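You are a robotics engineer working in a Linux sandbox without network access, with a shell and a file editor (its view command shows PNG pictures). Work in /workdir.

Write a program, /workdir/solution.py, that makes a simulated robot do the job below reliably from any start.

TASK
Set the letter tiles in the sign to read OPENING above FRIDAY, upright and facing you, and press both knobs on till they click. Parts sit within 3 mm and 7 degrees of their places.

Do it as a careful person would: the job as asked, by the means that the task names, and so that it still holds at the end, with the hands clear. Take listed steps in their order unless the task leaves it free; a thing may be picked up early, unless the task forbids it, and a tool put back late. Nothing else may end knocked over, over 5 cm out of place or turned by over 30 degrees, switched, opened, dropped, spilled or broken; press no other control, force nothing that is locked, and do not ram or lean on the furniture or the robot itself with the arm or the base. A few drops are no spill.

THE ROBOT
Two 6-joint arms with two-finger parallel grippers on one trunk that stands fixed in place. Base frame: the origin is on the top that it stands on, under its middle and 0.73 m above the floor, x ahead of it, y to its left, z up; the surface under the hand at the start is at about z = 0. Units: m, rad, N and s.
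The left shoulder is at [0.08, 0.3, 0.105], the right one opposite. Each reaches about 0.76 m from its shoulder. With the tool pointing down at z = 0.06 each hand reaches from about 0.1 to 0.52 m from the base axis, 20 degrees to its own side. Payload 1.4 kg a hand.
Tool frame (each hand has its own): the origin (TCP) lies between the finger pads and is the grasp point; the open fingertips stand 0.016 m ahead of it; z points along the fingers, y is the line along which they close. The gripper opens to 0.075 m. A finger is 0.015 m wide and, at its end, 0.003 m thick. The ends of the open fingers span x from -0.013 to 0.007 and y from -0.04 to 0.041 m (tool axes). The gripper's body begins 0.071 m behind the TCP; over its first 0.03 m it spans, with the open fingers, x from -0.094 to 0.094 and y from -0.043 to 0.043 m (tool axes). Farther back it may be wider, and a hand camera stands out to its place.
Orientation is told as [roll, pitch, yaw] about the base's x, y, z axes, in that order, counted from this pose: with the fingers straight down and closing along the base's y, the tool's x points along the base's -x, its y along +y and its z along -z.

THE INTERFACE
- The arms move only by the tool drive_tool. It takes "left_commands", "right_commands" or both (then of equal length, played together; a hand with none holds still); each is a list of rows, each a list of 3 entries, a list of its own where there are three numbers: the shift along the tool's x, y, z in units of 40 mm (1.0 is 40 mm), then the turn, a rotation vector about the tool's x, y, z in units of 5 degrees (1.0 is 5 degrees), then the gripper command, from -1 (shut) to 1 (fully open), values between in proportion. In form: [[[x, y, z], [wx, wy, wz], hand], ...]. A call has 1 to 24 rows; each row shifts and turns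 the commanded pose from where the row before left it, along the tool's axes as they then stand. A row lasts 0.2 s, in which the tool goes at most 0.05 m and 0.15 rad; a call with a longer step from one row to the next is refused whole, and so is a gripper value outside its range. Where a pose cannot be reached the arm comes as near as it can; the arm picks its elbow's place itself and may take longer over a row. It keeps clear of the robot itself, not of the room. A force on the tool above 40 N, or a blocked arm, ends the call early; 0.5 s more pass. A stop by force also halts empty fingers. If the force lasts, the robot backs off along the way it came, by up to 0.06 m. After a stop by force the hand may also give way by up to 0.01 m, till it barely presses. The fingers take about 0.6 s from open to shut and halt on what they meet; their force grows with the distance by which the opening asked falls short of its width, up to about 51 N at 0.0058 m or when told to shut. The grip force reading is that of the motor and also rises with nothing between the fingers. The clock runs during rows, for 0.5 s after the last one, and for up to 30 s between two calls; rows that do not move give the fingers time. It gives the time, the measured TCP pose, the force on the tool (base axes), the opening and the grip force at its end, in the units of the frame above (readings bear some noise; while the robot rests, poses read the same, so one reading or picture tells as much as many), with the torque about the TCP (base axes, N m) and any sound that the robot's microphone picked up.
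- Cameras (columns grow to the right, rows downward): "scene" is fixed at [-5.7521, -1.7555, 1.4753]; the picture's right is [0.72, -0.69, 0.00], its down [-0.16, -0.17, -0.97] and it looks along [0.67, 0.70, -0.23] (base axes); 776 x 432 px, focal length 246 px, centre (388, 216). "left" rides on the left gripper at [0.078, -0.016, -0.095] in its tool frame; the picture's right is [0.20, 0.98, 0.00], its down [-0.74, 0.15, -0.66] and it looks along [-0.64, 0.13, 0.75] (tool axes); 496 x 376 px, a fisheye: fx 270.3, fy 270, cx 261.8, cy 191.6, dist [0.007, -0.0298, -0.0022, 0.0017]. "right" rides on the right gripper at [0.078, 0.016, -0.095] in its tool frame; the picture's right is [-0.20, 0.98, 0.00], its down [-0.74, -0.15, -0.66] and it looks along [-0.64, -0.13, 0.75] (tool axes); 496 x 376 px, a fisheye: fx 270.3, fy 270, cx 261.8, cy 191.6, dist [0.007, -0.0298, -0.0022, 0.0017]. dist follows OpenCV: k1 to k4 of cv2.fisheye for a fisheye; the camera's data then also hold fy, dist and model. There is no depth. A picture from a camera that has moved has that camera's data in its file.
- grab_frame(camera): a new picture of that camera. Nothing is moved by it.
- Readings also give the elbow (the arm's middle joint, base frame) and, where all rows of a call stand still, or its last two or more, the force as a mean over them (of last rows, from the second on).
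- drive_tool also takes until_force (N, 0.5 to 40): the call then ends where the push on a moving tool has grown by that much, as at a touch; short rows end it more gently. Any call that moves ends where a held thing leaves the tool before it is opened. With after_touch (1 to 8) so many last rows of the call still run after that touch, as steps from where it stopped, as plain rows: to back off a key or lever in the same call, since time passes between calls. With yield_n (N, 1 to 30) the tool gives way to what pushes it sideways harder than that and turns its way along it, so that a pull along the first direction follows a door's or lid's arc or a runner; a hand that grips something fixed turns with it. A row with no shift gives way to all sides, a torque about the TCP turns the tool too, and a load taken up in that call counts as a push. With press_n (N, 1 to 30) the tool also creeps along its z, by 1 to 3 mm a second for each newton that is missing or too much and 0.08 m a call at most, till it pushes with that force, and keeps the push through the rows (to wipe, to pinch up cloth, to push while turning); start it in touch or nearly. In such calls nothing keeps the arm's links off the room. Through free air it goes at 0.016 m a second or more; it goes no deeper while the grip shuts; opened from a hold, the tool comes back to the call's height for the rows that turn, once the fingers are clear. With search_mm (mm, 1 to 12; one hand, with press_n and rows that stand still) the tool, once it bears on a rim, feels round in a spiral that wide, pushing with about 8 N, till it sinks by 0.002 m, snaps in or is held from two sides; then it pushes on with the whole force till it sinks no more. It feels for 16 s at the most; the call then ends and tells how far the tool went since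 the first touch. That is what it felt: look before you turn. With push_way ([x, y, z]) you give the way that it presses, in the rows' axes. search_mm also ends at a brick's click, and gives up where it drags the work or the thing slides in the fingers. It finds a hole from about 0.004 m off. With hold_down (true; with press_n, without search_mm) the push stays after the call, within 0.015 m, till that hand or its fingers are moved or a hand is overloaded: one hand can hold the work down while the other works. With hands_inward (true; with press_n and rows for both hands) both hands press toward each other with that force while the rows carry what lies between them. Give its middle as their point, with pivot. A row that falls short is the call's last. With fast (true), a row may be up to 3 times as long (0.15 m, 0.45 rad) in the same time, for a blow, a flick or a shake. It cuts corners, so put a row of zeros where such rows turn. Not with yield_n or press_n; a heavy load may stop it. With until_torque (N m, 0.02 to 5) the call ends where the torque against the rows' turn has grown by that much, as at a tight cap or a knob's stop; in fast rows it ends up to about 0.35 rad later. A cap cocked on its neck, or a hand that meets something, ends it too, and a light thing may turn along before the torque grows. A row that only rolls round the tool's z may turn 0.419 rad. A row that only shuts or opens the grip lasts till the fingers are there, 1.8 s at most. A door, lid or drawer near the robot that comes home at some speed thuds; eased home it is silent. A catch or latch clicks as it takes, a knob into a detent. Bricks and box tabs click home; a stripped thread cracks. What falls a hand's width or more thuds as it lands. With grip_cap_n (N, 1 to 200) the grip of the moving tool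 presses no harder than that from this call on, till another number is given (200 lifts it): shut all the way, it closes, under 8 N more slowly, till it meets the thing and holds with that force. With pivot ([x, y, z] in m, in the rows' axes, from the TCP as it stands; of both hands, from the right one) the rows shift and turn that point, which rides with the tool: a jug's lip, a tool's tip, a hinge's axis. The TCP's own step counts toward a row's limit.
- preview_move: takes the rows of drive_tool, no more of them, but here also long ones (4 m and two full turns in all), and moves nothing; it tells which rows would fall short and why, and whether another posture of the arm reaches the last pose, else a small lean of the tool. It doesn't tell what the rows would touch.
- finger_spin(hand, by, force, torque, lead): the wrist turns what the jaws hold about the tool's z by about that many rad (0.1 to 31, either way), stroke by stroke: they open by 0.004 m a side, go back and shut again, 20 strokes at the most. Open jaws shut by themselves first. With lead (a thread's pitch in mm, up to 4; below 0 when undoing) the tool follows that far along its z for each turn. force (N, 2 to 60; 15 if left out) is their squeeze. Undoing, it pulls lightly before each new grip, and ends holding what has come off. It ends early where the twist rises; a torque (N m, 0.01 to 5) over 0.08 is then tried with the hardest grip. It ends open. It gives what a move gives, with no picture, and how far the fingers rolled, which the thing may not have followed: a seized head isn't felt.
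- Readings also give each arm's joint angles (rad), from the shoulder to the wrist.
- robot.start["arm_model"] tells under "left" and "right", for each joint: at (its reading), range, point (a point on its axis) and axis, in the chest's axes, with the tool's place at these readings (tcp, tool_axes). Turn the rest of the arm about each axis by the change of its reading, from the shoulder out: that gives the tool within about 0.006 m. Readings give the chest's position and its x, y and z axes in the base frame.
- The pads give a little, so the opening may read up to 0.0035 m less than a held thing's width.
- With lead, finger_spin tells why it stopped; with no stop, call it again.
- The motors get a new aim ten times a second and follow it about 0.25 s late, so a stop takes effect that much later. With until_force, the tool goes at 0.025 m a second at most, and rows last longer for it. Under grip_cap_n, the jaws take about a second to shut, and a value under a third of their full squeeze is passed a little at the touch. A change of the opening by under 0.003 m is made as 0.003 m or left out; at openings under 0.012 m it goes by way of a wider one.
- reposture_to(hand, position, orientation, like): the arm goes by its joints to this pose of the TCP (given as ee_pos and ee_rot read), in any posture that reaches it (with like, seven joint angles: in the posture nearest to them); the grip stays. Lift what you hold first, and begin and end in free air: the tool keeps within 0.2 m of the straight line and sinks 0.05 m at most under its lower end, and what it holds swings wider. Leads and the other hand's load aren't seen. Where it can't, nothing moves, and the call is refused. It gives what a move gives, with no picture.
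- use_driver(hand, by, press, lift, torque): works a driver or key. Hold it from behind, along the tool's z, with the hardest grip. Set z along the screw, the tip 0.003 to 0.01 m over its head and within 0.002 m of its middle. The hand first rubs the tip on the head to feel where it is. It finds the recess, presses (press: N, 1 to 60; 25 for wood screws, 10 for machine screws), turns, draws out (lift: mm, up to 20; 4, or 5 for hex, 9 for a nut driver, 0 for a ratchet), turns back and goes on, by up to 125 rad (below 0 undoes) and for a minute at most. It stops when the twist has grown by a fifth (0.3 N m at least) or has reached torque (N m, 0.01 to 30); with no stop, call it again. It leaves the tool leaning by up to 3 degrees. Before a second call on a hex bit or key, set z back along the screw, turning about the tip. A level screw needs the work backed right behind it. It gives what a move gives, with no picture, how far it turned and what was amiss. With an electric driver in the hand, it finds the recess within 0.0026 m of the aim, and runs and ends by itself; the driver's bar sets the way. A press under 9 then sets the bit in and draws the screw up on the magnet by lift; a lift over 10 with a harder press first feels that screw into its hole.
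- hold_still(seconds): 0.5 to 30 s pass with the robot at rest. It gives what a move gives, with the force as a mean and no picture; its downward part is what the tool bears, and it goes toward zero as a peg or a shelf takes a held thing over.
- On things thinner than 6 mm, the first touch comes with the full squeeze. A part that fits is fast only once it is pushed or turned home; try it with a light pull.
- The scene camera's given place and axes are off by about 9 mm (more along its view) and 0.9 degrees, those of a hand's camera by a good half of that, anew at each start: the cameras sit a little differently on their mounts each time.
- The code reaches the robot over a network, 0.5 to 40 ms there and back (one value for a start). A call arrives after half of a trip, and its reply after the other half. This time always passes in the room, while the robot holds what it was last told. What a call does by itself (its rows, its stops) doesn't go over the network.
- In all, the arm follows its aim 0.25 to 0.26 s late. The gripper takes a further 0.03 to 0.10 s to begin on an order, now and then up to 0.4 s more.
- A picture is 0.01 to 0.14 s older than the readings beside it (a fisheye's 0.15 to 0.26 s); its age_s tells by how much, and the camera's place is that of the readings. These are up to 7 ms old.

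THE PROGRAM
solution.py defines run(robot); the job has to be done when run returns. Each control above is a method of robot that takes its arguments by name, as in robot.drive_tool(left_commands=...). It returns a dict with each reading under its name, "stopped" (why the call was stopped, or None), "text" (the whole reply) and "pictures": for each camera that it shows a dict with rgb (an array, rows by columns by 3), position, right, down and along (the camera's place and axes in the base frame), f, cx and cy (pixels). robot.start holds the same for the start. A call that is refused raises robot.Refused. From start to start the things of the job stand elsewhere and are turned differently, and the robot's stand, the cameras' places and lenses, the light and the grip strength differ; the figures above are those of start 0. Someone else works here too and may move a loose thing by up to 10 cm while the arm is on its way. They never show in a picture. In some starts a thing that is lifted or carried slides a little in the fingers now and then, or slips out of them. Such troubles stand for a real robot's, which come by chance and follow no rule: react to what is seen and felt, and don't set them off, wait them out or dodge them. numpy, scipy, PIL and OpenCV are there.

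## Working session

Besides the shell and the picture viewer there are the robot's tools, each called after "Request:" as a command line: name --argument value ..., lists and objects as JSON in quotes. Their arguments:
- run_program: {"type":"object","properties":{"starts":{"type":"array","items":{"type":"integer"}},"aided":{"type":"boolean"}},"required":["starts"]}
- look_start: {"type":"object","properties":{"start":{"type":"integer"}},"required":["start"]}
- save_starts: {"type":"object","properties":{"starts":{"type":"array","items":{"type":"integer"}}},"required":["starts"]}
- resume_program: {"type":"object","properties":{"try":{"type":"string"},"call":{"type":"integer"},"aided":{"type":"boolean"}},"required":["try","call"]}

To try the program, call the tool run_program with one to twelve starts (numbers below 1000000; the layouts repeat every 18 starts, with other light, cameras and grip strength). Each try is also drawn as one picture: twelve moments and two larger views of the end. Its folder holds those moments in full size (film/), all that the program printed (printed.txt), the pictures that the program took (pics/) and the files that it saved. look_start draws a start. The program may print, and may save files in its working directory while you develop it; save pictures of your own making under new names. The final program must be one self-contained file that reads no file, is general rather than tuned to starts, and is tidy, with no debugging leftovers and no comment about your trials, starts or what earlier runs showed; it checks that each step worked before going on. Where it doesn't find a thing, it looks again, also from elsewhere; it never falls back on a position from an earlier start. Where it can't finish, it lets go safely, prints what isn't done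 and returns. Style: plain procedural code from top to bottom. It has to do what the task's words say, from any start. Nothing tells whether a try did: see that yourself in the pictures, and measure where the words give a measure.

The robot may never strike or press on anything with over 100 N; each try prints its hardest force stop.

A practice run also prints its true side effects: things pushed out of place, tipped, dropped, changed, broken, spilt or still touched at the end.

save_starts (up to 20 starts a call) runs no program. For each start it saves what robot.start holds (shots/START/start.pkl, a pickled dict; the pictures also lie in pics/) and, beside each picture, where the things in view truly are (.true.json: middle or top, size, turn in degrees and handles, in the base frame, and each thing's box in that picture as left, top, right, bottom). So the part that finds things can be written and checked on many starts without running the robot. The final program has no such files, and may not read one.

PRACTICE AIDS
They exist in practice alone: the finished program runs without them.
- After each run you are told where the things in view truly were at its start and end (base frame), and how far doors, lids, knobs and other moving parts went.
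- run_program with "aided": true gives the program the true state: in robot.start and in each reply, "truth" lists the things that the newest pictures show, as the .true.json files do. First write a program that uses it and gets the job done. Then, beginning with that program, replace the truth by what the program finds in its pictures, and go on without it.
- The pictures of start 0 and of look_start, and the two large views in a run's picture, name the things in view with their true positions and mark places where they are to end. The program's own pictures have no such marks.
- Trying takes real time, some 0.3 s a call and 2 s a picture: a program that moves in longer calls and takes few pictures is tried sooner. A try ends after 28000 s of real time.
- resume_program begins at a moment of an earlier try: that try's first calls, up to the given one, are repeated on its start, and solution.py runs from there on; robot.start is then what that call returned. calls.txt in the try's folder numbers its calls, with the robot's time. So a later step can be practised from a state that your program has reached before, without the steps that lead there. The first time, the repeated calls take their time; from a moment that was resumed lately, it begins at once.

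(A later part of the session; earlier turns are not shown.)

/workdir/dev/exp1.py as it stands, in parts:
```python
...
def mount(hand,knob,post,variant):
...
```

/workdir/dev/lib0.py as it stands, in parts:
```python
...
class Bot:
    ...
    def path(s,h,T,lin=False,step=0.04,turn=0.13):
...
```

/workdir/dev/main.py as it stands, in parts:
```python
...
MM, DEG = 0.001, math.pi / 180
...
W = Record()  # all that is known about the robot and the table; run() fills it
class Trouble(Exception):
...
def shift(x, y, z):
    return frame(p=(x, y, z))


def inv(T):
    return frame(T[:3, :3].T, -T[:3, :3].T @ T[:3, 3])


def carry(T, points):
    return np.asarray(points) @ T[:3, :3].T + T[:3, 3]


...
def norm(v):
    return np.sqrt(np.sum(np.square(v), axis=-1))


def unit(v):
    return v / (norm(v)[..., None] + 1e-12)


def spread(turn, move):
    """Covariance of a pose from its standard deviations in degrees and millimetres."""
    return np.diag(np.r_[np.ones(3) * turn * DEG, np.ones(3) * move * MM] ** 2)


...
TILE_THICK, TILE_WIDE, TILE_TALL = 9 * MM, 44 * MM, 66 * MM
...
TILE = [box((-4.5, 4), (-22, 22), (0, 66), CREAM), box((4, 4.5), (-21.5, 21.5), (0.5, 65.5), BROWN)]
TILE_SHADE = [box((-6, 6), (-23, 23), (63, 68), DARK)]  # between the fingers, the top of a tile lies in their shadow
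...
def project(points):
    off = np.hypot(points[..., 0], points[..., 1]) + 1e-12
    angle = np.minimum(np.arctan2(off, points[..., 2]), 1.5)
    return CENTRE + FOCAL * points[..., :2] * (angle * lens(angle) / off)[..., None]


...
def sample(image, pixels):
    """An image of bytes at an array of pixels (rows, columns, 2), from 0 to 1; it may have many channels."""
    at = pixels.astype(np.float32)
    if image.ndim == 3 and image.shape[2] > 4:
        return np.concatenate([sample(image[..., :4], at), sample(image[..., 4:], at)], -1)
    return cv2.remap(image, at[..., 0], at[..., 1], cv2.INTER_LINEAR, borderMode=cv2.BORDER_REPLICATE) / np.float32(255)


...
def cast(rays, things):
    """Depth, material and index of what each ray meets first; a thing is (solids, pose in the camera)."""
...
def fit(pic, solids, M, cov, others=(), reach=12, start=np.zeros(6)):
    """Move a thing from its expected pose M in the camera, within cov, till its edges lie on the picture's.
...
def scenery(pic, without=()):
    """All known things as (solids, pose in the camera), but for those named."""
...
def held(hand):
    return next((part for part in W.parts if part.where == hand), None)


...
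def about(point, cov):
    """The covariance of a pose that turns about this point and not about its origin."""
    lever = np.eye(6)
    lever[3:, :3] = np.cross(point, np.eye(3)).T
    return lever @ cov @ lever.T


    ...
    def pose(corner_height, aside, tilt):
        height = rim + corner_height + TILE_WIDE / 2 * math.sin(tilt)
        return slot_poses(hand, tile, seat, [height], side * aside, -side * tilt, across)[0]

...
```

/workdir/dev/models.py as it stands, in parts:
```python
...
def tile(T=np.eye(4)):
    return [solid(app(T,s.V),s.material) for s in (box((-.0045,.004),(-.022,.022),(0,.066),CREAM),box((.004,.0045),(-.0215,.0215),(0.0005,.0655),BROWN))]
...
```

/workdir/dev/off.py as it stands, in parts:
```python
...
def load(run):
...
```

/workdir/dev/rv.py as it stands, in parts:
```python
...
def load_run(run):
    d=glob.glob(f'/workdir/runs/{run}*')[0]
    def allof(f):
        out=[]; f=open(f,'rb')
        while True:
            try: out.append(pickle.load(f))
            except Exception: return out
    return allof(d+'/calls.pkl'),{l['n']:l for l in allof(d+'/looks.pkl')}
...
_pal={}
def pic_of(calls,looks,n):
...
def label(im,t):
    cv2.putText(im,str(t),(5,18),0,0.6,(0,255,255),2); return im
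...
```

```bash
cd /workdir; awk '$1>=213 && $1<=232' runs/023_start175/log.txt | grep -v "move" | cut -c1-130; awk '$1>=198 && $1<=222' runs/023_start168/log.txt | grep -v "move" | cut -c1-130; grep -h "slide" runs/021_start157/log.txt | head -3; ls runs | cut -d_ -f1 | sort | uniq -c | tail -12
```

```text
 214   look left 0.89
 214   seated tile N 0.88 0.27 [0.07 -0.16 0.59 0.38 -0.34 -0.11]
 214 pick right tile N [0.8 -2.1 -0.1]
 216   look left 0.57
 216   seated tile N 0.40 0.17 [0.07 -0.16 0.59 0.38 -0.34 -0.11]
 216 pick right tile N [-2.3 -2.0 -3.9]
 217 pick right tile N [-1.0 -1.4 -2.3]
 219   slide -8.00 1.16 0.18
 219   held 0.47 0.20 0.20 1.04
 219   look left 0.70
 222   slide 11.75 2.77 0.85
 222   held 1.00 0.29 0.29 -0.18
 222   look sign 0.90 left 0.75
 222 seat right tile N sign 1.4 [-1.0 -0.1 -0.2 2.3 1.4 76.9]
 225   slide 0.75 2.61 0.16
 225   held 0.99 0.34 0.35 1.27
 225   look sign 0.94 left 0.82
 225   hover [1.5 0.7 0.0 0.3] [-5.7 0.6 0.2 -1.4 -2.6 20.9]
 226   hover [0.67 0.15 0.23 0.06] [-6.1 0.0 1.3 0.2 -3.2 20.8]
 227   entered [0.8 1.7 7.5] [-3.1 0.2 -0.0] [2.7 1.0 0.7]
 228   pushed [0.3 -0.3 0.1 -0.0 1.8 0.1] [2.8 1.1 1.1]
 229   slide 0.50 2.46 0.21
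 229   held 0.57 0.08 0.08 -0.04
 229   look sign 0.88 left 0.73
 232   look sign 0.91 left 0.67
 232   seated tile N 1.00 0.34 [0.56 -0.25 -0.27 -0.25 -0.23 0.91]
 232 PRINT tile D: from left 1.1 to left 2.3 with the left hand
 200   look right 0.90
 200   seated tile E 0.52 0.13 [-0.02 0.07 -0.29 -0.19 0.19 -0.12]
 200 pick left tile E [4.2 0.2 -0.3]
 202   look right 0.87
 202   seated tile E 0.16 0.11 [-0.02 0.07 -0.29 -0.19 0.19 -0.12]
 202 pick left tile E [-1.1 2.5 -3.1]
 203 pick left tile E [-0.8 0.7 -2.3]
 205   slide -8.00 1.24 0.75
 205   held 0.28 0.13 0.14 0.33
 205   look right 0.86
 208   slide -8.00 3.48 1.87
 208   held 0.85 0.24 0.24 -0.52
 208   look sign 0.83
 208 seat left tile E sign 1.3 [-0.1 -3.9 0.0 -2.5 5.3 96.8]
 211   slide 0.25 2.19 1.81
 211   held 0.75 0.22 0.23 4.04
 211   look sign 0.72
 211   hover [2.0 5.9 6.0 1.0] [-5.0 -0.0 0.8 -1.7 3.2 26.4]
 212   hover [1.7 5.2 5.5 0.1] [-6.1 0.0 0.3 -1.6 2.5 25.9]
 213   hover [1.0 4.3 5.6 0.1] [-5.9 0.3 1.3 -0.5 1.5 26.1]
 214   hover [1.1 3.0 5.6 0.3] [-5.7 0.2 0.5 -0.9 0.3 26.2]
 216   entered [1.0 -2.4 22.3] [-5.3 -1.8 0.6] [0.6 3.3 8.9]
 217   slide 0.25 2.61 2.20
 217   held 0.73 0.24 0.24 -0.21
 217   look sign 0.74
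 217   blocked 21.87 4.17
 219   slide 10.00 2.20 1.20
 219   held 0.89 0.25 0.28 4.17
 219   look sign 0.72
 219   hover [0.2 1.2 7.8 0.0] [-6.0 -0.0 -0.3 0.1 -2.9 17.3]
 220   hover [1.1 0.9 2.6 0.2] [-6.2 -1.9 0.2 1.0 -3.9 27.9]
 221   entered [-1.5 0.2 16.0] [-3.9 -0.2 0.1] [1.7 0.5 3.0]
 222   pushed [-0.5 -1.2 1.0 -0.9 -0.4 15.0] [0.5 2.7 11.8]
      3 012
      1 013
     12 014
      4 015
      4 016
     10 017
     12 018
      1 019
     11 020
     11 021
      2 022
     12 023
```

```bash
cd /workdir/dev; cat > t62.py <<'EOF'
from st import *
import main
def profile(pic,M,others):
    drops = np.arange(-12, 30, 0.25)
    x, z = np.meshgrid(np.linspace(-3, 3, 7), TILE_TALL / MM - drops)
    points = carry(M, np.stack([x, np.full(x.shape, math.copysign(22, inv(M)[1, 3])), z], -1) * MM)
    px=project(points); 
    return drops,sample(pic.root, px).mean((1, 2)),px
ims=[]
for run,ns in (('023_start166',(254,258,261,280,339)),('023_start175',(219,222)),('023_start168',(205,208,211,219))):
  calls,looks=load_run(run)
  for n in ns:
    pic=pic_of(calls,looks,n); tile=held(pic.hand); others=scenery(pic,[tile]); M=inv(W.mount[pic.hand])@tile.pose
    out=[]
    for d in (-8,-4,0,4,8,12,16,20,24):
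        Md=M@shift(0,0,-d*MM)
        corner = np.array([0, math.copysign(TILE_WIDE / 2, inv(Md)[1, 3]), TILE_TALL])
        firm = about(corner, spread(np.array([1, 0.4, 0.4]), np.array([0.3, 0.9, 0.2])))
        s=fit(pic,TILE,Md,firm,others+[(TILE_SHADE,Md)],3); out.append('%d:%.2f/%.2f'%(d,s.good,s.support))
    print(run[-3:],n,' '.join(out))
    drops,p,px=profile(pic,M,others)
    c=px[48,3].astype(int); im=(255*(pic.image[...,::-1]/255.)**0.7).astype(np.uint8).copy()
    im=cv2.resize(im,None,fx=2,fy=2,interpolation=cv2.INTER_CUBIC)
    for k in range(0,len(drops),16): cv2.circle(im,tuple((px[k,0]*2+(-14,0)).astype(int)),2,(0,255,0) if drops[k] else (0,0,255),-1)
    crop=im[max(0,2*c[1]-70):2*c[1]+410,2*c[0]-60:2*c[0]+70]; crop=cv2.copyMakeBorder(crop,0,480-len(crop),0,0,0)
    ims.append(label(crop.copy(),n))
cv2.imwrite('/tmp/v.png',np.hstack(ims))
EOF
python3 t62.py
```

```text
166 254 -8:0.61/0.29 -4:0.73/0.42 0:0.94/0.57 4:1.00/0.50 8:1.00/0.50 12:1.00/0.52 16:1.00/0.51 20:1.00/0.51 24:1.00/0.52
166 258 -8:0.62/0.22 -4:0.67/0.23 0:0.73/0.24 4:0.78/0.25 8:0.82/0.26 12:0.88/0.27 16:0.94/0.29 20:0.88/0.28 24:0.87/0.26
166 261 -8:0.68/0.22 -4:0.72/0.24 0:0.77/0.25 4:0.85/0.26 8:0.89/0.26 12:0.95/0.27 16:0.96/0.27 20:0.92/0.26 24:0.85/0.25
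166 280 -8:0.57/0.20 -4:0.58/0.21 0:0.62/0.21 4:0.63/0.21 8:0.79/0.23 12:0.81/0.26 16:0.84/0.28 20:0.83/0.28 24:0.85/0.26
166 339 -8:0.63/0.24 -4:0.63/0.25 0:0.69/0.25 4:0.75/0.27 8:0.86/0.29 12:0.95/0.31 16:0.98/0.33 20:0.99/0.34 24:1.00/0.34
175 219 -8:0.31/0.15 -4:0.39/0.17 0:0.48/0.20 4:0.54/0.21 8:0.58/0.25 12:0.36/0.12 16:0.36/0.12 20:0.36/0.12 24:0.36/0.12
175 222 -8:0.85/0.26 -4:0.95/0.29 0:1.00/0.31 4:0.93/0.30 8:0.84/0.28 12:0.79/0.26 16:0.71/0.25 20:0.69/0.24 24:0.68/0.23
168 205 -8:0.24/0.13 -4:0.27/0.14 0:0.27/0.14 4:0.22/0.14 8:0.24/0.13 12:0.18/0.12 16:0.13/0.12 20:0.09/0.12 24:0.03/0.11
168 208 -8:0.74/0.21 -4:0.80/0.23 0:0.85/0.24 4:0.90/0.26 8:0.98/0.26 12:0.93/0.25 16:0.88/0.24 20:0.84/0.22 24:0.75/0.21
168 211 -8:0.61/0.19 -4:0.68/0.21 0:0.77/0.23 4:0.85/0.26 8:0.90/0.28 12:0.90/0.29 16:0.87/0.27 20:0.88/0.27 24:0.90/0.27
168 219 -8:0.84/0.24 -4:0.91/0.29 0:0.88/0.29 4:0.88/0.29 8:0.91/0.28 12:0.92/0.27 16:0.91/0.26 20:0.99/0.25 24:0.97/0.26
```

View /tmp/v.png

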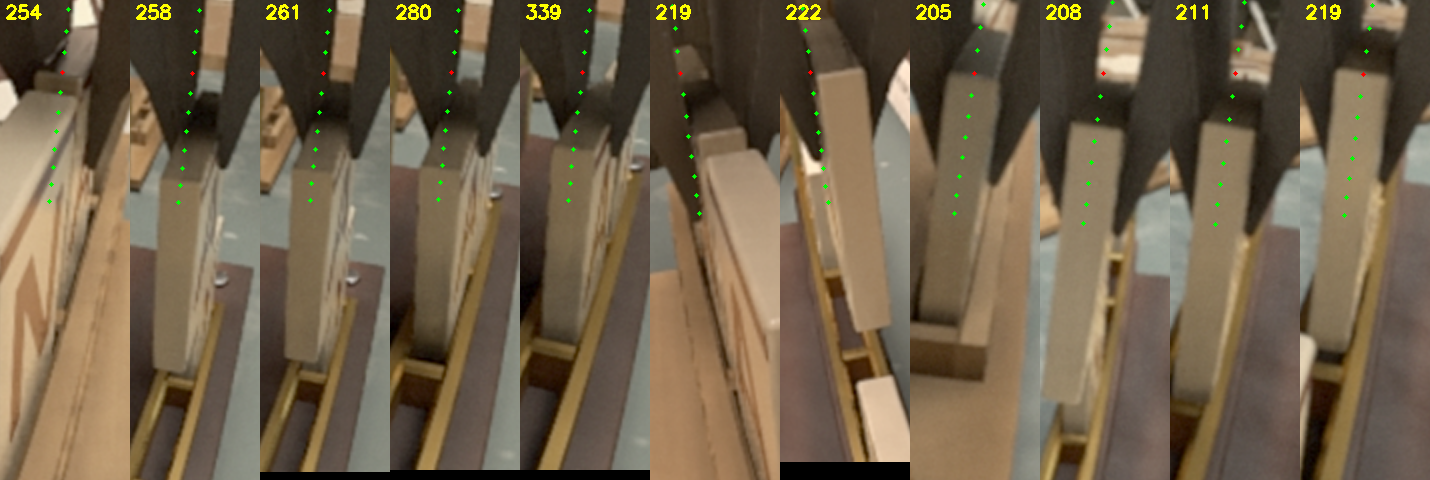

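```bash
cd /workdir/dev; cat > t63.py <<'EOF'
"""Collect side profiles of held tiles."""
from st import *
import os
out=[]
for d in sorted(glob.glob('/workdir/runs/01[78]_start*')+glob.glob('/workdir/runs/02[013]_start*'))[int(sys.argv[1])::2]:
    try: calls,looks=load_run(os.path.basename(d))
    except Exception: continue
    prev=None
    for n in sorted(looks):
        l=looks[n]; h=[p for p in l['parts'] if p[1] and p[2]==l['hand']]
        if not h: prev=None; continue
        pic=pic_of(calls,looks,n); tile=held(pic.hand); others=scenery(pic,[tile]); mount=W.mount[pic.hand]
        first=prev is None
        side=math.copysign(22,inv(inv(mount)@tile.pose)[1,3])
        label_=0.0 if first else -(carry(inv(prev)@tile.pose,np.array([0,side,66])*MM)[2]/MM-66)
        M=inv(mount)@tile.pose@shift(0,0,label_*MM)
        drops = np.arange(-14, 38, 0.25)
        x, z = np.meshgrid(np.linspace(-3, 3, 7), TILE_TALL / MM - drops)
        points = carry(M, np.stack([x, np.full(x.shape, side), z], -1) * MM)
        hidden = cast(unit(points[:, 3]), others[1:])[0] < norm(points[:, 3])
        px=project(points); p=sample(pic.root,px).mean((1,2))
        c=px[56,3].astype(int); im=cv2.copyMakeBorder(pic.image[...,::-1],100,200,100,100,0)
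        out.append(dict(run=os.path.basename(d),n=n,first=first,label=label_,p=p,hidden=hidden,px=px[:,0]-c+(30,40),crop=im[c[1]+60:c[1]+240,c[0]+70:c[0]+135].copy()))
        prev=tile.pose.copy()
    _pal.clear() if '_pal' in globals() else __import__('rv')._pal.clear()
pickle.dump(out,open(f'/tmp/prof{sys.argv[1]}.pkl','wb')); print(len(out))
EOF
(timeout 570 python3 t63.py 0 & timeout 570 python3 t63.py 1; wait)
```

```text
1677
1737
```

```bash
cd /workdir; ls; cat src/p7_move.py
```

```text
dev
pics
runs
shots
solution.py
src
src_bak_016
src_bak_017
src_bak_018
src_bak_020
src_bak_022
start0
v
# ---------------------------------------------------------------- moving

SHUT = 0.0

# By how many degrees each joint trails its command: through friction, through friction under load, through the
# weight of the hand and that of a knob (each for a lever of 0.1 m), and otherwise.
TRAIL = np.array([[0.4, 0, 0, 0, 0], [0.33, 0.29, 0, -0.15, 0], [0.72, 0.07, 0, -0.1, 0],
                  [0.65, 0.28, 0, -0.9, 0], [0.59, 0.6, 0, 0.8, 0], [0.62, 0, 0, 0, 0]])
TRAIL_SPREAD = np.array([[0.1, 0, 0, 0, 0.12], [0.2, 0.08, 0.06, 0.08, 0.2], [0.25, 0.05, 0.06, 0.08, 0.22],
                         [0.12, 0.12, 0.3, 0.45, 0.2], [0.1, 0.2, 0.45, 0.45, 0.12], [0.1, 0, 0, 0, 0.18]])


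def take_reply(reply):
    W.reply = reply
    W.clicks += "snap" in str(reply.get("heard"))
    for hand in SIDE:
        W.q[hand] = np.delete(reply[hand + "_joint angles"], 2)
        W.opening[hand] = reply[hand + "_opening"]


def lag_of(hand):
    return W.command[hand] - W.q[hand]


def joints_now(hand):
    """The joint angles beyond their play."""
    return W.q[hand] - (USUAL_PLAY + arm_state(hand)[PLAY]) * np.clip(lag_of(hand) / FRICTION, -1, 1)


def tool_now(hand):
    return true_pose(hand, W.q[hand], lag_of(hand))


def held(hand):
    return next((part for part in W.parts if part.where == hand), None)


def play(commands, **options):
    """Send lists of joint commands, one for each moving hand. Gives why it stopped early, or None."""
    length = max(len(rows) for rows in commands.values())
    for first in range(0, length, 24):
        arguments = {}
        for hand, targets in commands.items():
            rows = []
            for k in range(first, min(first + 24, length)):
                q = targets[min(k, len(targets) - 1)]
                step = log6(inv(forward(hand, W.command[hand])) @ forward(hand, q))
                rows.append([(step[3:] / 0.04).tolist(), (step[:3] / (5 * DEG)).tolist(), W.grip[hand] / 0.0375 - 1])
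                W.command[hand] = q
            arguments[hand + "_commands"] = rows
        try:
            take_reply(W.robot.drive_tool(**arguments, **options))
            warnings = [line for line in W.reply["text"].splitlines()
                        if "out of reach" in line or "leant on" in line and not W.leaning]
            reason = W.reply["stopped"] or next(iter(warnings), None)
        except W.robot.Refused as refusal:
            reason = str(refusal)
        W.leaning = "leant on" in W.reply["text"]
        if reason:
            for hand in commands:
                W.command[hand] = W.q[hand].copy()
                W.adrift.add(hand)
            return reason
    return None


def steps_between(hand, a, b, move, turn):
    middle = forward(hand, (a + b) / 2)
    halves = [log6(inv(middle) @ forward(hand, q)) for q in (a, b)]
    return max(1, math.ceil(max(sum(norm(v[3:]) for v in halves) / move, sum(norm(v[:3]) for v in halves) / turn,
                                np.abs(b - a).max() / turn / 1.5)))


def trail_terms(hand, q, way):
    """What makes each joint trail its command when it moves this way, in the order of the columns of TRAIL."""
    part, own = held(hand), levers(hand, q) / 0.1
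    weight = 0 if part is None else 1 if part.shape is KNOB else 0.3
    return np.stack([way, way * np.abs(own), own, weight * levers(hand, q, (0, 0, 0)) / 0.1, np.ones(6)], 1)


def lead_for(hand, q, way):
    """How far each command has to be ahead of its joint to move it this way."""
    return (trail_terms(hand, q, way) * W.trail[hand]).sum(1) * DEG + way * (USUAL_PLAY + arm_state(hand)[PLAY])


def learn_trail(hand, step):
    """After a step through free air, the commands' lead over the readings shows how the joints trail."""
    terms = trail_terms(hand, W.q[hand], np.sign(step))
    for j in np.flatnonzero(np.abs(step) > 0.1 * DEG):
        cov = W.trail_cov[hand][j] + np.diag(0.15 * TRAIL_SPREAD[j]) ** 2
        gain = cov @ terms[j] / (terms[j] @ cov @ terms[j] + 0.27 ** 2)
        W.trail[hand][j] += gain * np.clip(lag_of(hand)[j] / DEG - terms[j] @ W.trail[hand][j], -2, 2)
        W.trail_cov[hand][j] = cov - np.outer(gain, terms[j] @ cov)


def commands_through(hand, goals, pace):
    """Commands that lead each joint by what it trails, so that the arm itself passes through the goals."""
    q = joints_now(hand)
    lead, command, commands = W.command[hand] - q, W.command[hand], []
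    for k, goal in enumerate(goals):
        way = np.sign(goal - q) * (np.abs(goal - q) > 0.07 * DEG)
        goal, needed = np.where(way, goal, q), lead_for(hand, goal, way)
        if k == 0 and np.abs(goal - q).max() < 4 * DEG:
            needed += way * np.clip(way * (lead - needed), 0, 0.8 * DEG)
        band = [lead_for(hand, goal, np.full(6, sign * 1.2)) for sign in (-1, 1)]
        lead = np.where(way, needed, np.clip(lead, *band))
        count = steps_between(hand, q, goal, pace, pace * 3.3)
        shares = np.arange(1, count + 1) / count
        if count > 3:
            shares = np.r_[0.4 / count, shares]
        if k == len(goals) - 1:
            shares = np.r_[shares[:-1], 1 - np.array([0.7] if count == 1 else [0.45, 0.12]) / count, 1]
        first_lead = np.where(way, lead + lead_for(hand, q, way) - lead_for(hand, goal, way), lead)
        for share in shares:
            target = np.clip((q + first_lead) * (1 - share) + (goal + lead) * share, LOWEST + 0.002, HIGHEST - 0.002)
            parts = steps_between(hand, command, target, 0.046, 0.135)
            commands += [command + (target - command) * (j + 1) / parts for j in range(parts)]
            command = target
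        q = goal
    return commands


def move(hand, goals, pace=0.014, free=True):
    """Take the arm through joint goals at so many metres a row, and let it rest; free means that it touches nothing."""
    step = goals[-1] - ([joints_now(hand)] + goals)[-2]
    commands = commands_through(hand, goals, pace)
    reason = play({hand: commands + commands[-1:]})
    part = held(hand)
    if part and (W.opening[hand] < 3 * MM or "left the tool" in str(reason)):
        lose(part)
        raise Trouble(f"{part.name} slipped out of the {hand} hand")
    if reason:
        raise Trouble(f"the {hand} arm was stopped: {reason}")
    note("   move", (goals[-1] - joints_now(hand)) / DEG, lag_of(hand) / DEG, step / DEG)
    if free and norm(W.reply[hand + "_wrist_force"]) < 9:
        if W.q[hand][3] > 76 * DEG and lag_of(hand)[3] > 2.4 * DEG:
            W.wrist_stop[hand] = min(W.wrist_stop[hand], wrist_bend(W.q[hand]) + 1 * DEG)
            note("wrist stop", hand, W.q[hand] / DEG, lag_of(hand) / DEG)
        else:
            learn_trail(hand, step)


def correction(hand, load, goal, slack):
    """Joint angles that bring a frame on the tool to its goal by as few joints as will do: each lands a little off."""
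    def error(q):
        return log6(inv(goal) @ true_pose(hand, q, lag) @ load) / slack

    lag, best = lag_of(hand), (math.inf, None)
    way, now = lag - lead_for(hand, W.q[hand], np.zeros(6)), error(W.q[hand])
    J = np.transpose([(error(W.q[hand] + 1e-4 * axis) - now) / 1e-4 for axis in np.eye(6)])
    for used in itertools.product((0, 1), repeat=6):
        step = np.linalg.lstsq(J * used, -now, rcond=1e-6)[0]
        scatter = norm(J.T) * used * np.where(step * way > 0, 0.1, 0.17) * DEG
        beyond = max(0, min(spare(hand, W.q[hand]), 1.2 * DEG) - spare(hand, W.q[hand] + step)) / (0.1 * DEG)
        cost = norm(now + J @ step) ** 2 + norm(scatter) ** 2 + beyond ** 2
        best = min(best, (cost, step), key=lambda trial: trial[0])
    return joints_now(hand) + best[1]


def nudge(hand, load, goal, slack, free=True):
    move(hand, [correction(hand, load, goal, slack)], 0.008, free)


def joints_or_trouble(hand, T):
    q = joints_for(hand, T)
    if spare(hand, q) < -1.5 * DEG:
        raise Trouble(f"the {hand} arm does not reach")
    return q


def follow(hand, poses, pace=0.018, free=True):
    move(hand, [joints_or_trouble(hand, T) for T in poses], pace, free)


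def set_grip(hand, opening, rows=3, **options):
    W.grip[hand] = opening
    play({hand: [W.command[hand]] * rows}, **options)


def ease(hand):
    """Stop pushing on what the hand touches."""
    play({hand: [W.q[hand] + lead_for(hand, W.q[hand], np.zeros(6))] * 2})


def load_balls(hand):
    """The hand and what it carries, as balls."""
    part = held(hand)
    balls = hand_balls(hand, max(W.grip[hand], W.opening[hand]))
    return np.concatenate([balls, part_balls(part, part.pose)]) if part else balls


def raised(q):
    return np.r_[q[0], HOME[1:5], q[5]]


def route(hand, goal):
    """Joint goals that lead there clear of everything, with more room the farther they are from both ends."""
    room, balls, start = obstacles(hand, other=W.q[OTHER[hand]]), load_balls(hand), joints_now(hand)
    ends = [(forward(hand, q)[:3, 3], arm_gap(room, hand, q, balls)) for q in (start, goal)]

    def margin(goals, floor):
        worst = 1.0
        for a, b in zip([start] + goals, goals):
            for q in np.linspace(a, b, steps_between(hand, a, b, 0.012, 0.1) + 1)[1:]:
                need = min([0.02] + [clear + 0.12 * norm(forward(hand, q)[:3, 3] - at) for at, clear in ends])
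                worst = min(worst, arm_gap(room, hand, q, balls) - need + 0.002)
                if worst <= floor:
                    return worst
        return worst

    ways = [[goal], [raised((start + goal) / 2), goal], [raised(start), goal], [raised(goal), goal],
            [raised(start), raised(goal), goal]]
    random, best = np.random.default_rng(1), (-1.0, None)
    for count in range(160):
        if count < len(ways):
            goals = ways[count]
        else:
            vias = [q + (raised(q) - q) * random.uniform(0.2, 1) + random.normal(size=6) * 9 * DEG
                    for q in (start, goal)]
            goals = [vias[0], raised(vias[0]), raised(vias[1]), vias[1], goal] if count % 2 else vias + [goal]
            if min(spare(hand, q) for q in goals[:-1]) < 2 * DEG:
                continue
        best = max(best, (margin(goals, best[0]), goals), key=lambda trial: trial[0])
        if best[0] >= 0:
            break
    if best[0] < -0.008:
        raise Trouble(f"no clear way for the {hand} arm")
    return best[1]


def resync(hand):
    """After an early stop, make sure that the arm's command is the one that is kept here."""
    if hand in W.adrift:
        T = forward(hand, W.q[hand])
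        R = T[:3, :3] @ DOWN
        angles = [math.atan2(R[2, 1], R[2, 2]), -math.asin(R[2, 0]), math.atan2(R[1, 0], R[0, 0])]
        try:
            reply = W.robot.reposture_to(hand=hand, position=T[:3, 3].tolist(), orientation=angles,
                                         like=np.insert(W.q[hand], 2, 0).tolist())
        except W.robot.Refused:
            return
        W.command[hand] = W.q[hand].copy()
        W.adrift.discard(hand)
        take_reply(reply)


def travel(hand, goal):
    """Go to these joint angles through free air."""
    resync(hand)
    move(hand, route(hand, goal), 0.03 if held(hand) else 0.04)


def withdraw(hand):
    """Rise straight out of whatever the hand is among."""
    resync(hand)
    T = tool_now(hand)
    if T[2, 3] < 0.18:
        across = unit(np.cross(UP, T[:3, 3] - foot(hand)))
        poses = column(hand, T, T[:3, 3], across, [0.015, 0.03, 0.045, 0.06], 0)
        if poses:
            follow(hand, poses)


def park(hand):
    """Take a hand out of the other's way."""
    if np.abs(W.q[hand] - HOME).max() > 10 * DEG:
        travel(hand, HOME)


# ---------------------------------------------------------------- looking

def snap(hand):
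    image = W.robot.grab_frame(camera=hand)["pictures"][hand]["rgb"]
    return Record(hand=hand, image=np.ascontiguousarray(image[::-1, ::-1, :3]), q=W.q[hand], lag=lag_of(hand),
                  opening=W.opening[hand], gripper=hand_shape(W.opening[hand]))


def look(hand):
    """Take a picture, and learn from it where the hand is and how it holds what it carries."""
    def distance(name):
        return norm(fixture_pose(name)[:3, 3] - tool_now(hand)[:3, 3])

    pic = snap(hand)
    develop(pic)
    age_rest(pic)
    if held(hand):
        (sight_held_tile if held(hand).shape is TILE else sight_held_knob)(pic, held(hand))
    names = sorted(W.found & {"sign", "left", "right"}, key=distance)
    pic.fits = {name: sight_fixture(pic, name) for name in names if distance(name) < 0.45}
    pic.camera = camera_pose(pic)
    note("  look", *[f"{name} {seen.good:.2f}" for name, seen in pic.fits.items() if seen])
    return pic


def sees(pic, name):
    return bool(pic.fits.get(name)) and pic.fits[name].agrees


def about(point, cov):
    """The covariance of a pose that turns about this point and not about its origin."""
    lever = np.eye(6)
    lever[3:, :3] = np.cross(point, np.eye(3)).T
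    return lever @ cov @ lever.T


def slide_of(pic, M, others):
    """How far a tile has slid down in the fingers from pose M in the camera: its lit side ends at its shaded top."""
    drops = np.arange(-8, 28, 0.25)
    x, z = np.meshgrid(np.linspace(-3, 3, 7), TILE_TALL / MM - drops)
    points = carry(M, np.stack([x, np.full(x.shape, math.copysign(22, inv(M)[1, 3])), z], -1) * MM)
    hidden = cast(unit(points[:, 3]), others[1:])[0] < norm(points[:, 3])
    bend = -258 * gaussian_filter1d(sample(pic.root, project(points)).mean((1, 2)), 2.2, order=2)
    bend *= ~maximum_filter(hidden, 25) | (drops < 2)
    drop = drops[bend.argmax()]
    clear = bend.max() > max(0.4, (1.3 + 0.4 * (abs(drop) > 3)) * bend[np.abs(drops - drop) > 2].max())
    note("  slide", drop, bend.max(), bend[np.abs(drops - drop) > 2].max())
    return (drop - 0.75) * MM * clear


def sight_held_tile(pic, tile):
    """Measure how a tile sits in the fingers; it may have slid down and turned about the grip."""
    mount, others = W.mount[pic.hand], scenery(pic, [tile])
    tile.gripped = tile.gripped @ shift(0, 0, -slide_of(pic, inv(mount) @ tile.gripped, others))
    M, grip = inv(mount) @ tile.gripped, carry(inv(tile.gripped), (0, 0, 0.011))
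    corner = np.array([0, math.copysign(TILE_WIDE / 2, inv(M)[1, 3]), TILE_TALL])
    square = np.cross(inv(M)[:3, 3] - corner, (1, 0, 0))
    firm = about(corner, spread(np.array([1, 0.4, 0.4]), np.array([0.3, 0.9, 0.2])))
    turning = about(corner + square * (grip[2] - corner[2]) / square[2], spread(np.array([6, 0, 0]), 0))
    seen = fit(pic, TILE, M, firm, others + [(TILE_SHADE, M)], 3)
    slid = fit(pic, TILE, M, firm + turning, others + [(TILE_SHADE, M)], 12)
    note("  held", seen.good, seen.support, slid.support, log6(inv(seen.M) @ slid.M)[0] / DEG)
    if slid.count > 80 and slid.support > seen.support + 0.045 and tilt_between(seen.M, slid.M) > 2 * DEG:
        seen, tile.gripped = slid, mount @ slid.M
    tile.pose = mount @ seen.M


def sight_held_knob(pic, knob):
    """Measure how a knob sits in the fingers; its ball may have rolled or slid between them."""
    mount, others = W.mount[pic.hand], scenery(pic, [knob])
    M, free = inv(mount) @ knob.gripped, 1 - np.abs(knob.gripped[1, :3])
    turns = [np.r_[unit(inv(M)[:3, 3] * (1, 1, 0)) * turn * DEG, 0, 0, 0] for turn in (0, -5, 5, -10, 10)]
    seen = max((fit(pic, KNOB, M, spread(3 + 2 * free, 0.4 + free), others, 2, turn) for turn in turns),
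               key=lambda trial: trial.support - 0.002 * trial.strain)
    slid = fit(pic, KNOB, M, spread(9 - 4 * free, 0.4 + 4 * free), others, 12)
    moved = project(carry(slid.M, KNOB_BALLS[:, :3])) - project(carry(seen.M, KNOB_BALLS[:, :3]))
    note("  held", log6(inv(M) @ seen.M)[:3] / DEG, seen.good, seen.count, seen.support, slid.support, norm(moved))
    if slid.support > seen.support + 0.045 and norm(moved).max() > 3:
        seen, knob.gripped = slid, mount @ slid.M
    knob.pose = mount @ seen.M


def aslant(angle):
    """The pose in its slot of a tile that stands on one corner."""
    return frame(rx(angle), (0, 0, TILE_WIDE / 2 * abs(math.sin(angle))))


def sight_seated(pic, tile, loose=0.0):
    """Measure how a tile stands in its slot; in a holder it may lean."""
    seat = inv(pic.camera) @ seat_pose(tile.seat)
    cov = spread(np.array([0.5 + loose, 5, 1.5]), np.array([1, 1.2, 0.6 + loose]))
    leans = [0] if tile.seat.fixture == "sign" else [0, -8 * DEG, 8 * DEG]
    trials = [fit(pic, TILE, seat @ aslant(tile.slant), cov, scenery(pic, [tile]), 5, np.array([0, lean, 0, 0, 0, 0]))
              for lean in leans]
    seen = max(trials, key=lambda trial: trial.support + 0.1 * trial.good)
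    if seen.good > 0.4:
        tile.pose = inv(seat) @ seen.M
    note("  seated", tile.name, seen.good, seen.support, log6(tile.pose) / ([DEG] * 3 + [MM] * 3))
    return seen


def view_quality(hand, tool, points, normal, things):
    """How well the camera would show each of some points from this tool pose: 0 where hidden, 1 where well."""
    camera = tool @ W.mount[hand]
    at = carry(inv(camera), points)
    in_camera = [(things[0], inv(W.mount[hand]))] + [(solids, inv(camera) @ T) for solids, T in things[1:]]
    depth = cast(unit(at), in_camera)[0]
    facing = (unit(camera[:3, 3] - points) @ normal).clip(0, None)
    return in_view(project(at), 12) * (depth > norm(at) - 0.008) * np.minimum(1, facing * 0.33 / norm(at))


def world_things(opening, without=()):
    things = [hand_shape(opening)] + [(FIXTURES[name], fixture_pose(name)) for name in sorted(W.found)]
    return things + [(part.shape, pose_of(part)) for part in W.parts
                     if part.where in ("seated", "loose") and not any(part is other for other in without)]


def best_view(points, normal, known, without=()):
    """The hand and joint angles that add most to what is known of these points, and what would be known then."""
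    best, things = (0.0, None, None, known), world_things(0.075, without)
    target = np.average(points, 0, 1.01 - known)
    stances = [(s * DEG, o * DEG, d) for s in (15, 35, 55) for o in (20, 38) for d in (0.2, 0.26, 0.34)]
    for hand in [hand for hand in SIDE if not held(hand)]:
        room, balls = obstacles(hand), hand_balls(hand, 0.075)
        radial = math.atan2(*(target - foot(hand))[1::-1])
        for heading in radial + np.arange(-90, 91, 22.5) * DEG:
            for slant, off, distance in stances:
                eye = target - distance * (rz(heading) @ (math.sin(slant), 0, -math.cos(slant)))
                T = tool_pose(eye, heading, slant - off) @ shift(*-W.mount[hand][:3, 3])
                q = joints_for(hand, T)
                if spare(hand, q) > 4 * DEG and arm_gap(room, hand, q, balls) > 0.025:
                    quality = np.maximum(known, view_quality(hand, T, points, normal, things))
                    best = max(best, (np.sum(quality - known), hand, q, quality), key=lambda trial: trial[0])
    return best[1:]


def look_from(hand, q):
    park(OTHER[hand])
    W.grip[hand] = 0.075
    travel(hand, q)
    return look(hand)
```

```bash
cd /workdir; cat dev/t63.py; cat dev/t62.py; cat dev/sub.py; cat dev/final.py; cat dev/build.py
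```

```text
"""Collect side profiles of held tiles."""
from st import *
import os
out=[]
for d in sorted(glob.glob('/workdir/runs/01[78]_start*')+glob.glob('/workdir/runs/02[013]_start*'))[int(sys.argv[1])::2]:
    try: calls,looks=load_run(os.path.basename(d))
    except Exception: continue
    prev=None
    for n in sorted(looks):
        l=looks[n]; h=[p for p in l['parts'] if p[1] and p[2]==l['hand']]
        if not h: prev=None; continue
        pic=pic_of(calls,looks,n); tile=held(pic.hand); others=scenery(pic,[tile]); mount=W.mount[pic.hand]
        first=prev is None
        side=math.copysign(22,inv(inv(mount)@tile.pose)[1,3])
        label_=0.0 if first else -(carry(inv(prev)@tile.pose,np.array([0,side,66])*MM)[2]/MM-66)
        M=inv(mount)@tile.pose@shift(0,0,label_*MM)
        drops = np.arange(-14, 38, 0.25)
        x, z = np.meshgrid(np.linspace(-3, 3, 7), TILE_TALL / MM - drops)
        points = carry(M, np.stack([x, np.full(x.shape, side), z], -1) * MM)
        hidden = cast(unit(points[:, 3]), others[1:])[0] < norm(points[:, 3])
        px=project(points); p=sample(pic.root,px).mean((1,2))
        c=px[56,3].astype(int); im=cv2.copyMakeBorder(pic.image[...,::-1],100,200,100,100,0)
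        out.append(dict(run=os.path.basename(d),n=n,first=first,label=label_,p=p,hidden=hidden,px=px[:,0]-c+(30,40),crop=im[c[1]+60:c[1]+240,c[0]+70:c[0]+135].copy()))
        prev=tile.pose.copy()
    _pal.clear() if '_pal' in globals() else __import__('rv')._pal.clear()
pickle.dump(out,open(f'/tmp/prof{sys.argv[1]}.pkl','wb')); print(len(out))
from st import *
import main
def profile(pic,M,others):
    drops = np.arange(-12, 30, 0.25)
    x, z = np.meshgrid(np.linspace(-3, 3, 7), TILE_TALL / MM - drops)
    points = carry(M, np.stack([x, np.full(x.shape, math.copysign(22, inv(M)[1, 3])), z], -1) * MM)
    px=project(points); 
    return drops,sample(pic.root, px).mean((1, 2)),px
ims=[]
for run,ns in (('023_start166',(254,258,261,280,339)),('023_start175',(219,222)),('023_start168',(205,208,211,219))):
  calls,looks=load_run(run)
  for n in ns:
    pic=pic_of(calls,looks,n); tile=held(pic.hand); others=scenery(pic,[tile]); M=inv(W.mount[pic.hand])@tile.pose
    out=[]
    for d in (-8,-4,0,4,8,12,16,20,24):
        Md=M@shift(0,0,-d*MM)
        corner = np.array([0, math.copysign(TILE_WIDE / 2, inv(Md)[1, 3]), TILE_TALL])
        firm = about(corner, spread(np.array([1, 0.4, 0.4]), np.array([0.3, 0.9, 0.2])))
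        s=fit(pic,TILE,Md,firm,others+[(TILE_SHADE,Md)],3); out.append('%d:%.2f/%.2f'%(d,s.good,s.support))
    print(run[-3:],n,' '.join(out))
    drops,p,px=profile(pic,M,others)
    c=px[48,3].astype(int); im=(255*(pic.image[...,::-1]/255.)**0.7).astype(np.uint8).copy()
    im=cv2.resize(im,None,fx=2,fy=2,interpolation=cv2.INTER_CUBIC)
    for k in range(0,len(drops),16): cv2.circle(im,tuple((px[k,0]*2+(-14,0)).astype(int)),2,(0,255,0) if drops[k] else (0,0,255),-1)
    crop=im[max(0,2*c[1]-70):2*c[1]+410,2*c[0]-60:2*c[0]+70]; crop=cv2.copyMakeBorder(crop,0,480-len(crop),0,0,0)
    ims.append(label(crop.copy(),n))
cv2.imwrite('/tmp/v.png',np.hstack(ims))
def sub(f,*pairs):
    p='/workdir/src/'+f; s=open(p).read()
    for a,b in pairs:
        assert s.count(a)==1,(f,a,s.count(a)); s=s.replace(a,b)
    open(p,'w').write(s)
def cut(f,first,last,new):
    p='/workdir/src/'+f; s=open(p).read()
    a=s.index(first); b=s.index(last,a+1) if last else len(s)
    open(p,'w').write(s[:a]+new+s[b:])
"""main.py without its notes -> the final program; reports names that nothing uses."""
import re,ast,sys
import build; build.build()
s=open('/workdir/dev/main.py').read()
s=s.replace('def note(*a):\n    pass\n\n\n','')
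s=re.sub(r'(?m)^ +note\(.*\n','',s)
assert 'note(' not in s
tree=ast.parse(s)
loads={n.id for n in ast.walk(tree) if isinstance(n,ast.Name) and isinstance(n.ctx,ast.Load)}
attrs={n.attr for n in ast.walk(tree) if isinstance(n,ast.Attribute) and isinstance(n.ctx,ast.Load)}
for n in ast.walk(tree):
    if isinstance(n,ast.FunctionDef):
        if n.name not in loads and n.name!='run': print('unused def',n.name)
        L={m.id for m in ast.walk(n) if isinstance(m,ast.Name) and isinstance(m.ctx,ast.Load)}
        for m in ast.walk(n):
            if isinstance(m,ast.Name) and isinstance(m.ctx,ast.Store) and m.id not in L and m.id!='_': print('unused local',n.name,m.id)
            if isinstance(m,ast.arg) and m.arg not in L: print('unused arg',n.name,m.arg)
    if isinstance(n,ast.Attribute) and isinstance(n.ctx,ast.Store) and n.attr not in attrs: print('unused attr',n.attr)
    if isinstance(n,ast.Call) and getattr(n.func,'id','')=='Record':
        for k in n.keywords:
            if k.arg not in attrs: print('unused field',k.arg)
    if isinstance(n,(ast.Import,ast.ImportFrom)):
        for a in n.names:
            if (a.asname or a.name) not in loads: print('unused import',a.name)
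for n in tree.body:
    for m in ast.walk(n) if isinstance(n,ast.Assign) else []:
        if isinstance(m,ast.Name) and isinstance(m.ctx,ast.Store) and m.id not in loads and m.id!='_': print('unused global',m.id)
import builtins
stores={n.id for n in ast.walk(tree) if isinstance(n,ast.Name) and isinstance(n.ctx,ast.Store)}|{n.name for n in ast.walk(tree) if isinstance(n,(ast.FunctionDef,ast.ClassDef,ast.ExceptHandler))}|{n.arg for n in ast.walk(tree) if isinstance(n,ast.arg)}|{a.asname or a.name for n in ast.walk(tree) if isinstance(n,(ast.Import,ast.ImportFrom)) for a in n.names}
print('undefined',loads-stores-set(dir(builtins)))
print('lines',s.count('\n'),'longest',max(map(len,s.splitlines())),'over 120:',sum(len(l)>120 for l in s.splitlines()))
open('/workdir/dev/final_out.py','w').write(s)
import glob,os
def build():
    src=''.join(open(f).read() for f in sorted(glob.glob('/workdir/src/p*.py'))).rstrip('\n')+'\n'
    if src!=open('/workdir/dev/main.py').read():
        t=f'/workdir/dev/main.{os.getpid()}'; open(t,'w').write(src); os.replace(t,'/workdir/dev/main.py')
if __name__=='__main__': build()
```

```bash
cd /workdir/dev; cat > t64.py <<'EOF'
import pickle,numpy as np,cv2,sys
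from scipy.ndimage import gaussian_filter1d,maximum_filter
D=pickle.load(open('/tmp/prof0.pkl','rb'))+pickle.load(open('/tmp/prof1.pkl','rb'))
drops=np.arange(-14,38,.25)
def bend_of(d):
    b=-258*gaussian_filter1d(d['p'],2.2,order=2)
    return b*(~maximum_filter(d['hidden'],25)|(drops<2))
def old(d):
    k=(drops>=-8)&(drops<28); dr=drops[k]
    b=-258*gaussian_filter1d(d['p'][k],2.2,order=2); b*=~maximum_filter(d['hidden'][k],25)|(dr<2)
    drop=dr[b.argmax()]
    clear=b.max()>max(.4,(1.3+.4*(abs(drop)>3))*b[np.abs(dr-drop)>2].max())
    return (drop-.75) if clear else None
def new(d,th=0.35,f=1.7):
    b=bend_of(d)
    best=(-9,0)
    for i in np.flatnonzero((drops>=-7)&(drops<=28)):
        if b[i]<b[max(0,i-8):i+9].max(): continue
        rival=b[(drops>drops[i]+2)&(drops<31)]
        s=b[i]-f*max(0,rival.max() if len(rival) else 0)
        best=max(best,(s,drops[i]))
    return (best[1]-.75) if best[0]>th else None
if __name__=='__main__':
    rows=[]
    for d in D:
        o,n=old(d),new(d)
        rows.append((o,n))
    import collections
    cat=lambda v:'none' if v is None else 'small' if abs(v)<3 else 'up' if v<0 else 'down'
    print(collections.Counter((cat(o),cat(n)) for o,n in rows))
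    for d,(o,n) in zip(D,rows):
        if cat(o)!=cat(n) and (cat(o) in('up','down') or cat(n) in ('up','down')): print(d['run'],d['n'],d['first'],round(d['label'],1),o,n)
EOF
python3 t64.py
```

```text
Counter({('small', 'small'): 3042, ('down', 'down'): 280, ('none', 'down'): 29, ('none', 'none'): 23, ('small', 'down'): 14, ('small', 'none'): 12, ('none', 'small'): 10, ('down', 'none'): 3, ('up', 'up'): 1})
018_start126 109 True 0.0 None 10.0
018_start136 853 False 0.0 27.0 None
018_start136 887 True 0.0 27.0 None
018_start136 891 False -0.0 None 27.0
018_start136 919 True 0.0 4.25 None
018_start136 1024 True 0.0 None 21.25
021_start153 165 True 0.0 None 11.25
021_start157 148 True 0.0 0.5 17.25
023_start165 247 False -0.0 None 9.25
023_start165 293 False -0.3 -0.25 7.0
023_start175 96 True 0.0 None 19.25
017_start112 69 True 0.0 0.25 19.5
017_start124 88 True 0.0 -1.5 17.0
018_start129 50 True 0.0 -1.0 17.0
018_start135 158 True 0.0 0.25 12.25
020_start137 66 True 0.0 0.5 13.25
020_start137 327 False -0.0 0.0 21.0
021_start148 199 True 0.0 0.5 17.25
021_start156 51 True 0.0 0.25 21.75
021_start164 53 True 0.0 0.25 10.0
021_start164 93 True 0.0 0.5 9.75
023_start166 258 False -0.0 None 23.25
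023_start166 261 False 2.0 1.75 23.25
023_start166 264 False 0.2 None 21.25
023_start166 266 False -0.0 None 21.0
023_start166 268 False 0.0 None 21.25
023_start166 270 False -0.0 None 21.0
023_start166 274 False 0.0 None 21.0
023_start166 280 False -0.0 None 21.0
023_start166 282 False -0.0 None 21.25
023_start166 288 False 0.0 None 21.25
023_start166 290 False 0.0 None 21.0
023_start166 296 False -0.0 None 21.25
023_start166 298 False -0.0 None 21.25
023_start166 304 False 0.0 None 21.25
023_start166 306 False 0.0 None 20.75
023_start166 312 False 0.0 None 21.0
023_start166 314 False -0.0 None 21.0
023_start166 320 False 0.0 None 21.0
023_start166 322 False 0.0 None 20.5
023_start166 331 False -0.0 None 19.75
023_start166 341 False 0.0 None 16.0
023_start168 211 False 0.0 None 9.25
023_start168 217 False -0.0 None 9.0
023_start170 184 True 0.0 0.0 11.0
023_start172 401 False -0.0 None 7.5
```

```bash
cd /workdir/dev; cat > t65.py <<'EOF'
from t64 import *
sel=[]
for d in D:
    o,n=old(d),new(d)
    cat=lambda v:'none' if v is None else 'small' if abs(v)<3 else 'up' if v<0 else 'down'
    if cat(o)!=cat(n) and (cat(o) in('up','down') or cat(n) in ('up','down')) and not (d['run'][-3:]=='166' and d['n']>264 and d['n']<341): sel.append((d,o,n))
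def tile(d,o,n):
    im=(255*(d['crop']/255.)**0.7).astype(np.uint8); im=cv2.resize(im,None,fx=2,fy=2,interpolation=cv2.INTER_CUBIC)
    im=cv2.copyMakeBorder(im,0,0,0,50,0)
    b=bend_of(d)
    pts=np.stack([130+10+b*15,d['px'][:,1]*2],1).astype(np.int32); cv2.polylines(im,[pts],False,(0,255,255))
    for v,c in ((0,(255,255,255)),(o,(0,0,255)),(n,(0,255,0))):
        if v is None: continue
        k=int(np.argmin(abs(drops-v-.75))); cv2.circle(im,tuple((d['px'][k]*2+(-12,0)).astype(int)),2,c,-1)
    cv2.putText(im,d['run'][-3:]+'/'+str(d['n']),(2,12),0,.45,(255,255,255),1)
    return im
ims=[tile(*s) for s in sel]
while len(ims)%10: ims.append(ims[0]*0)
cv2.imwrite('/tmp/v.png',np.vstack([np.hstack(ims[i:i+10]) for i in range(0,len(ims),10)]))
EOF
python3 t65.py
```

```text
(no output)
```

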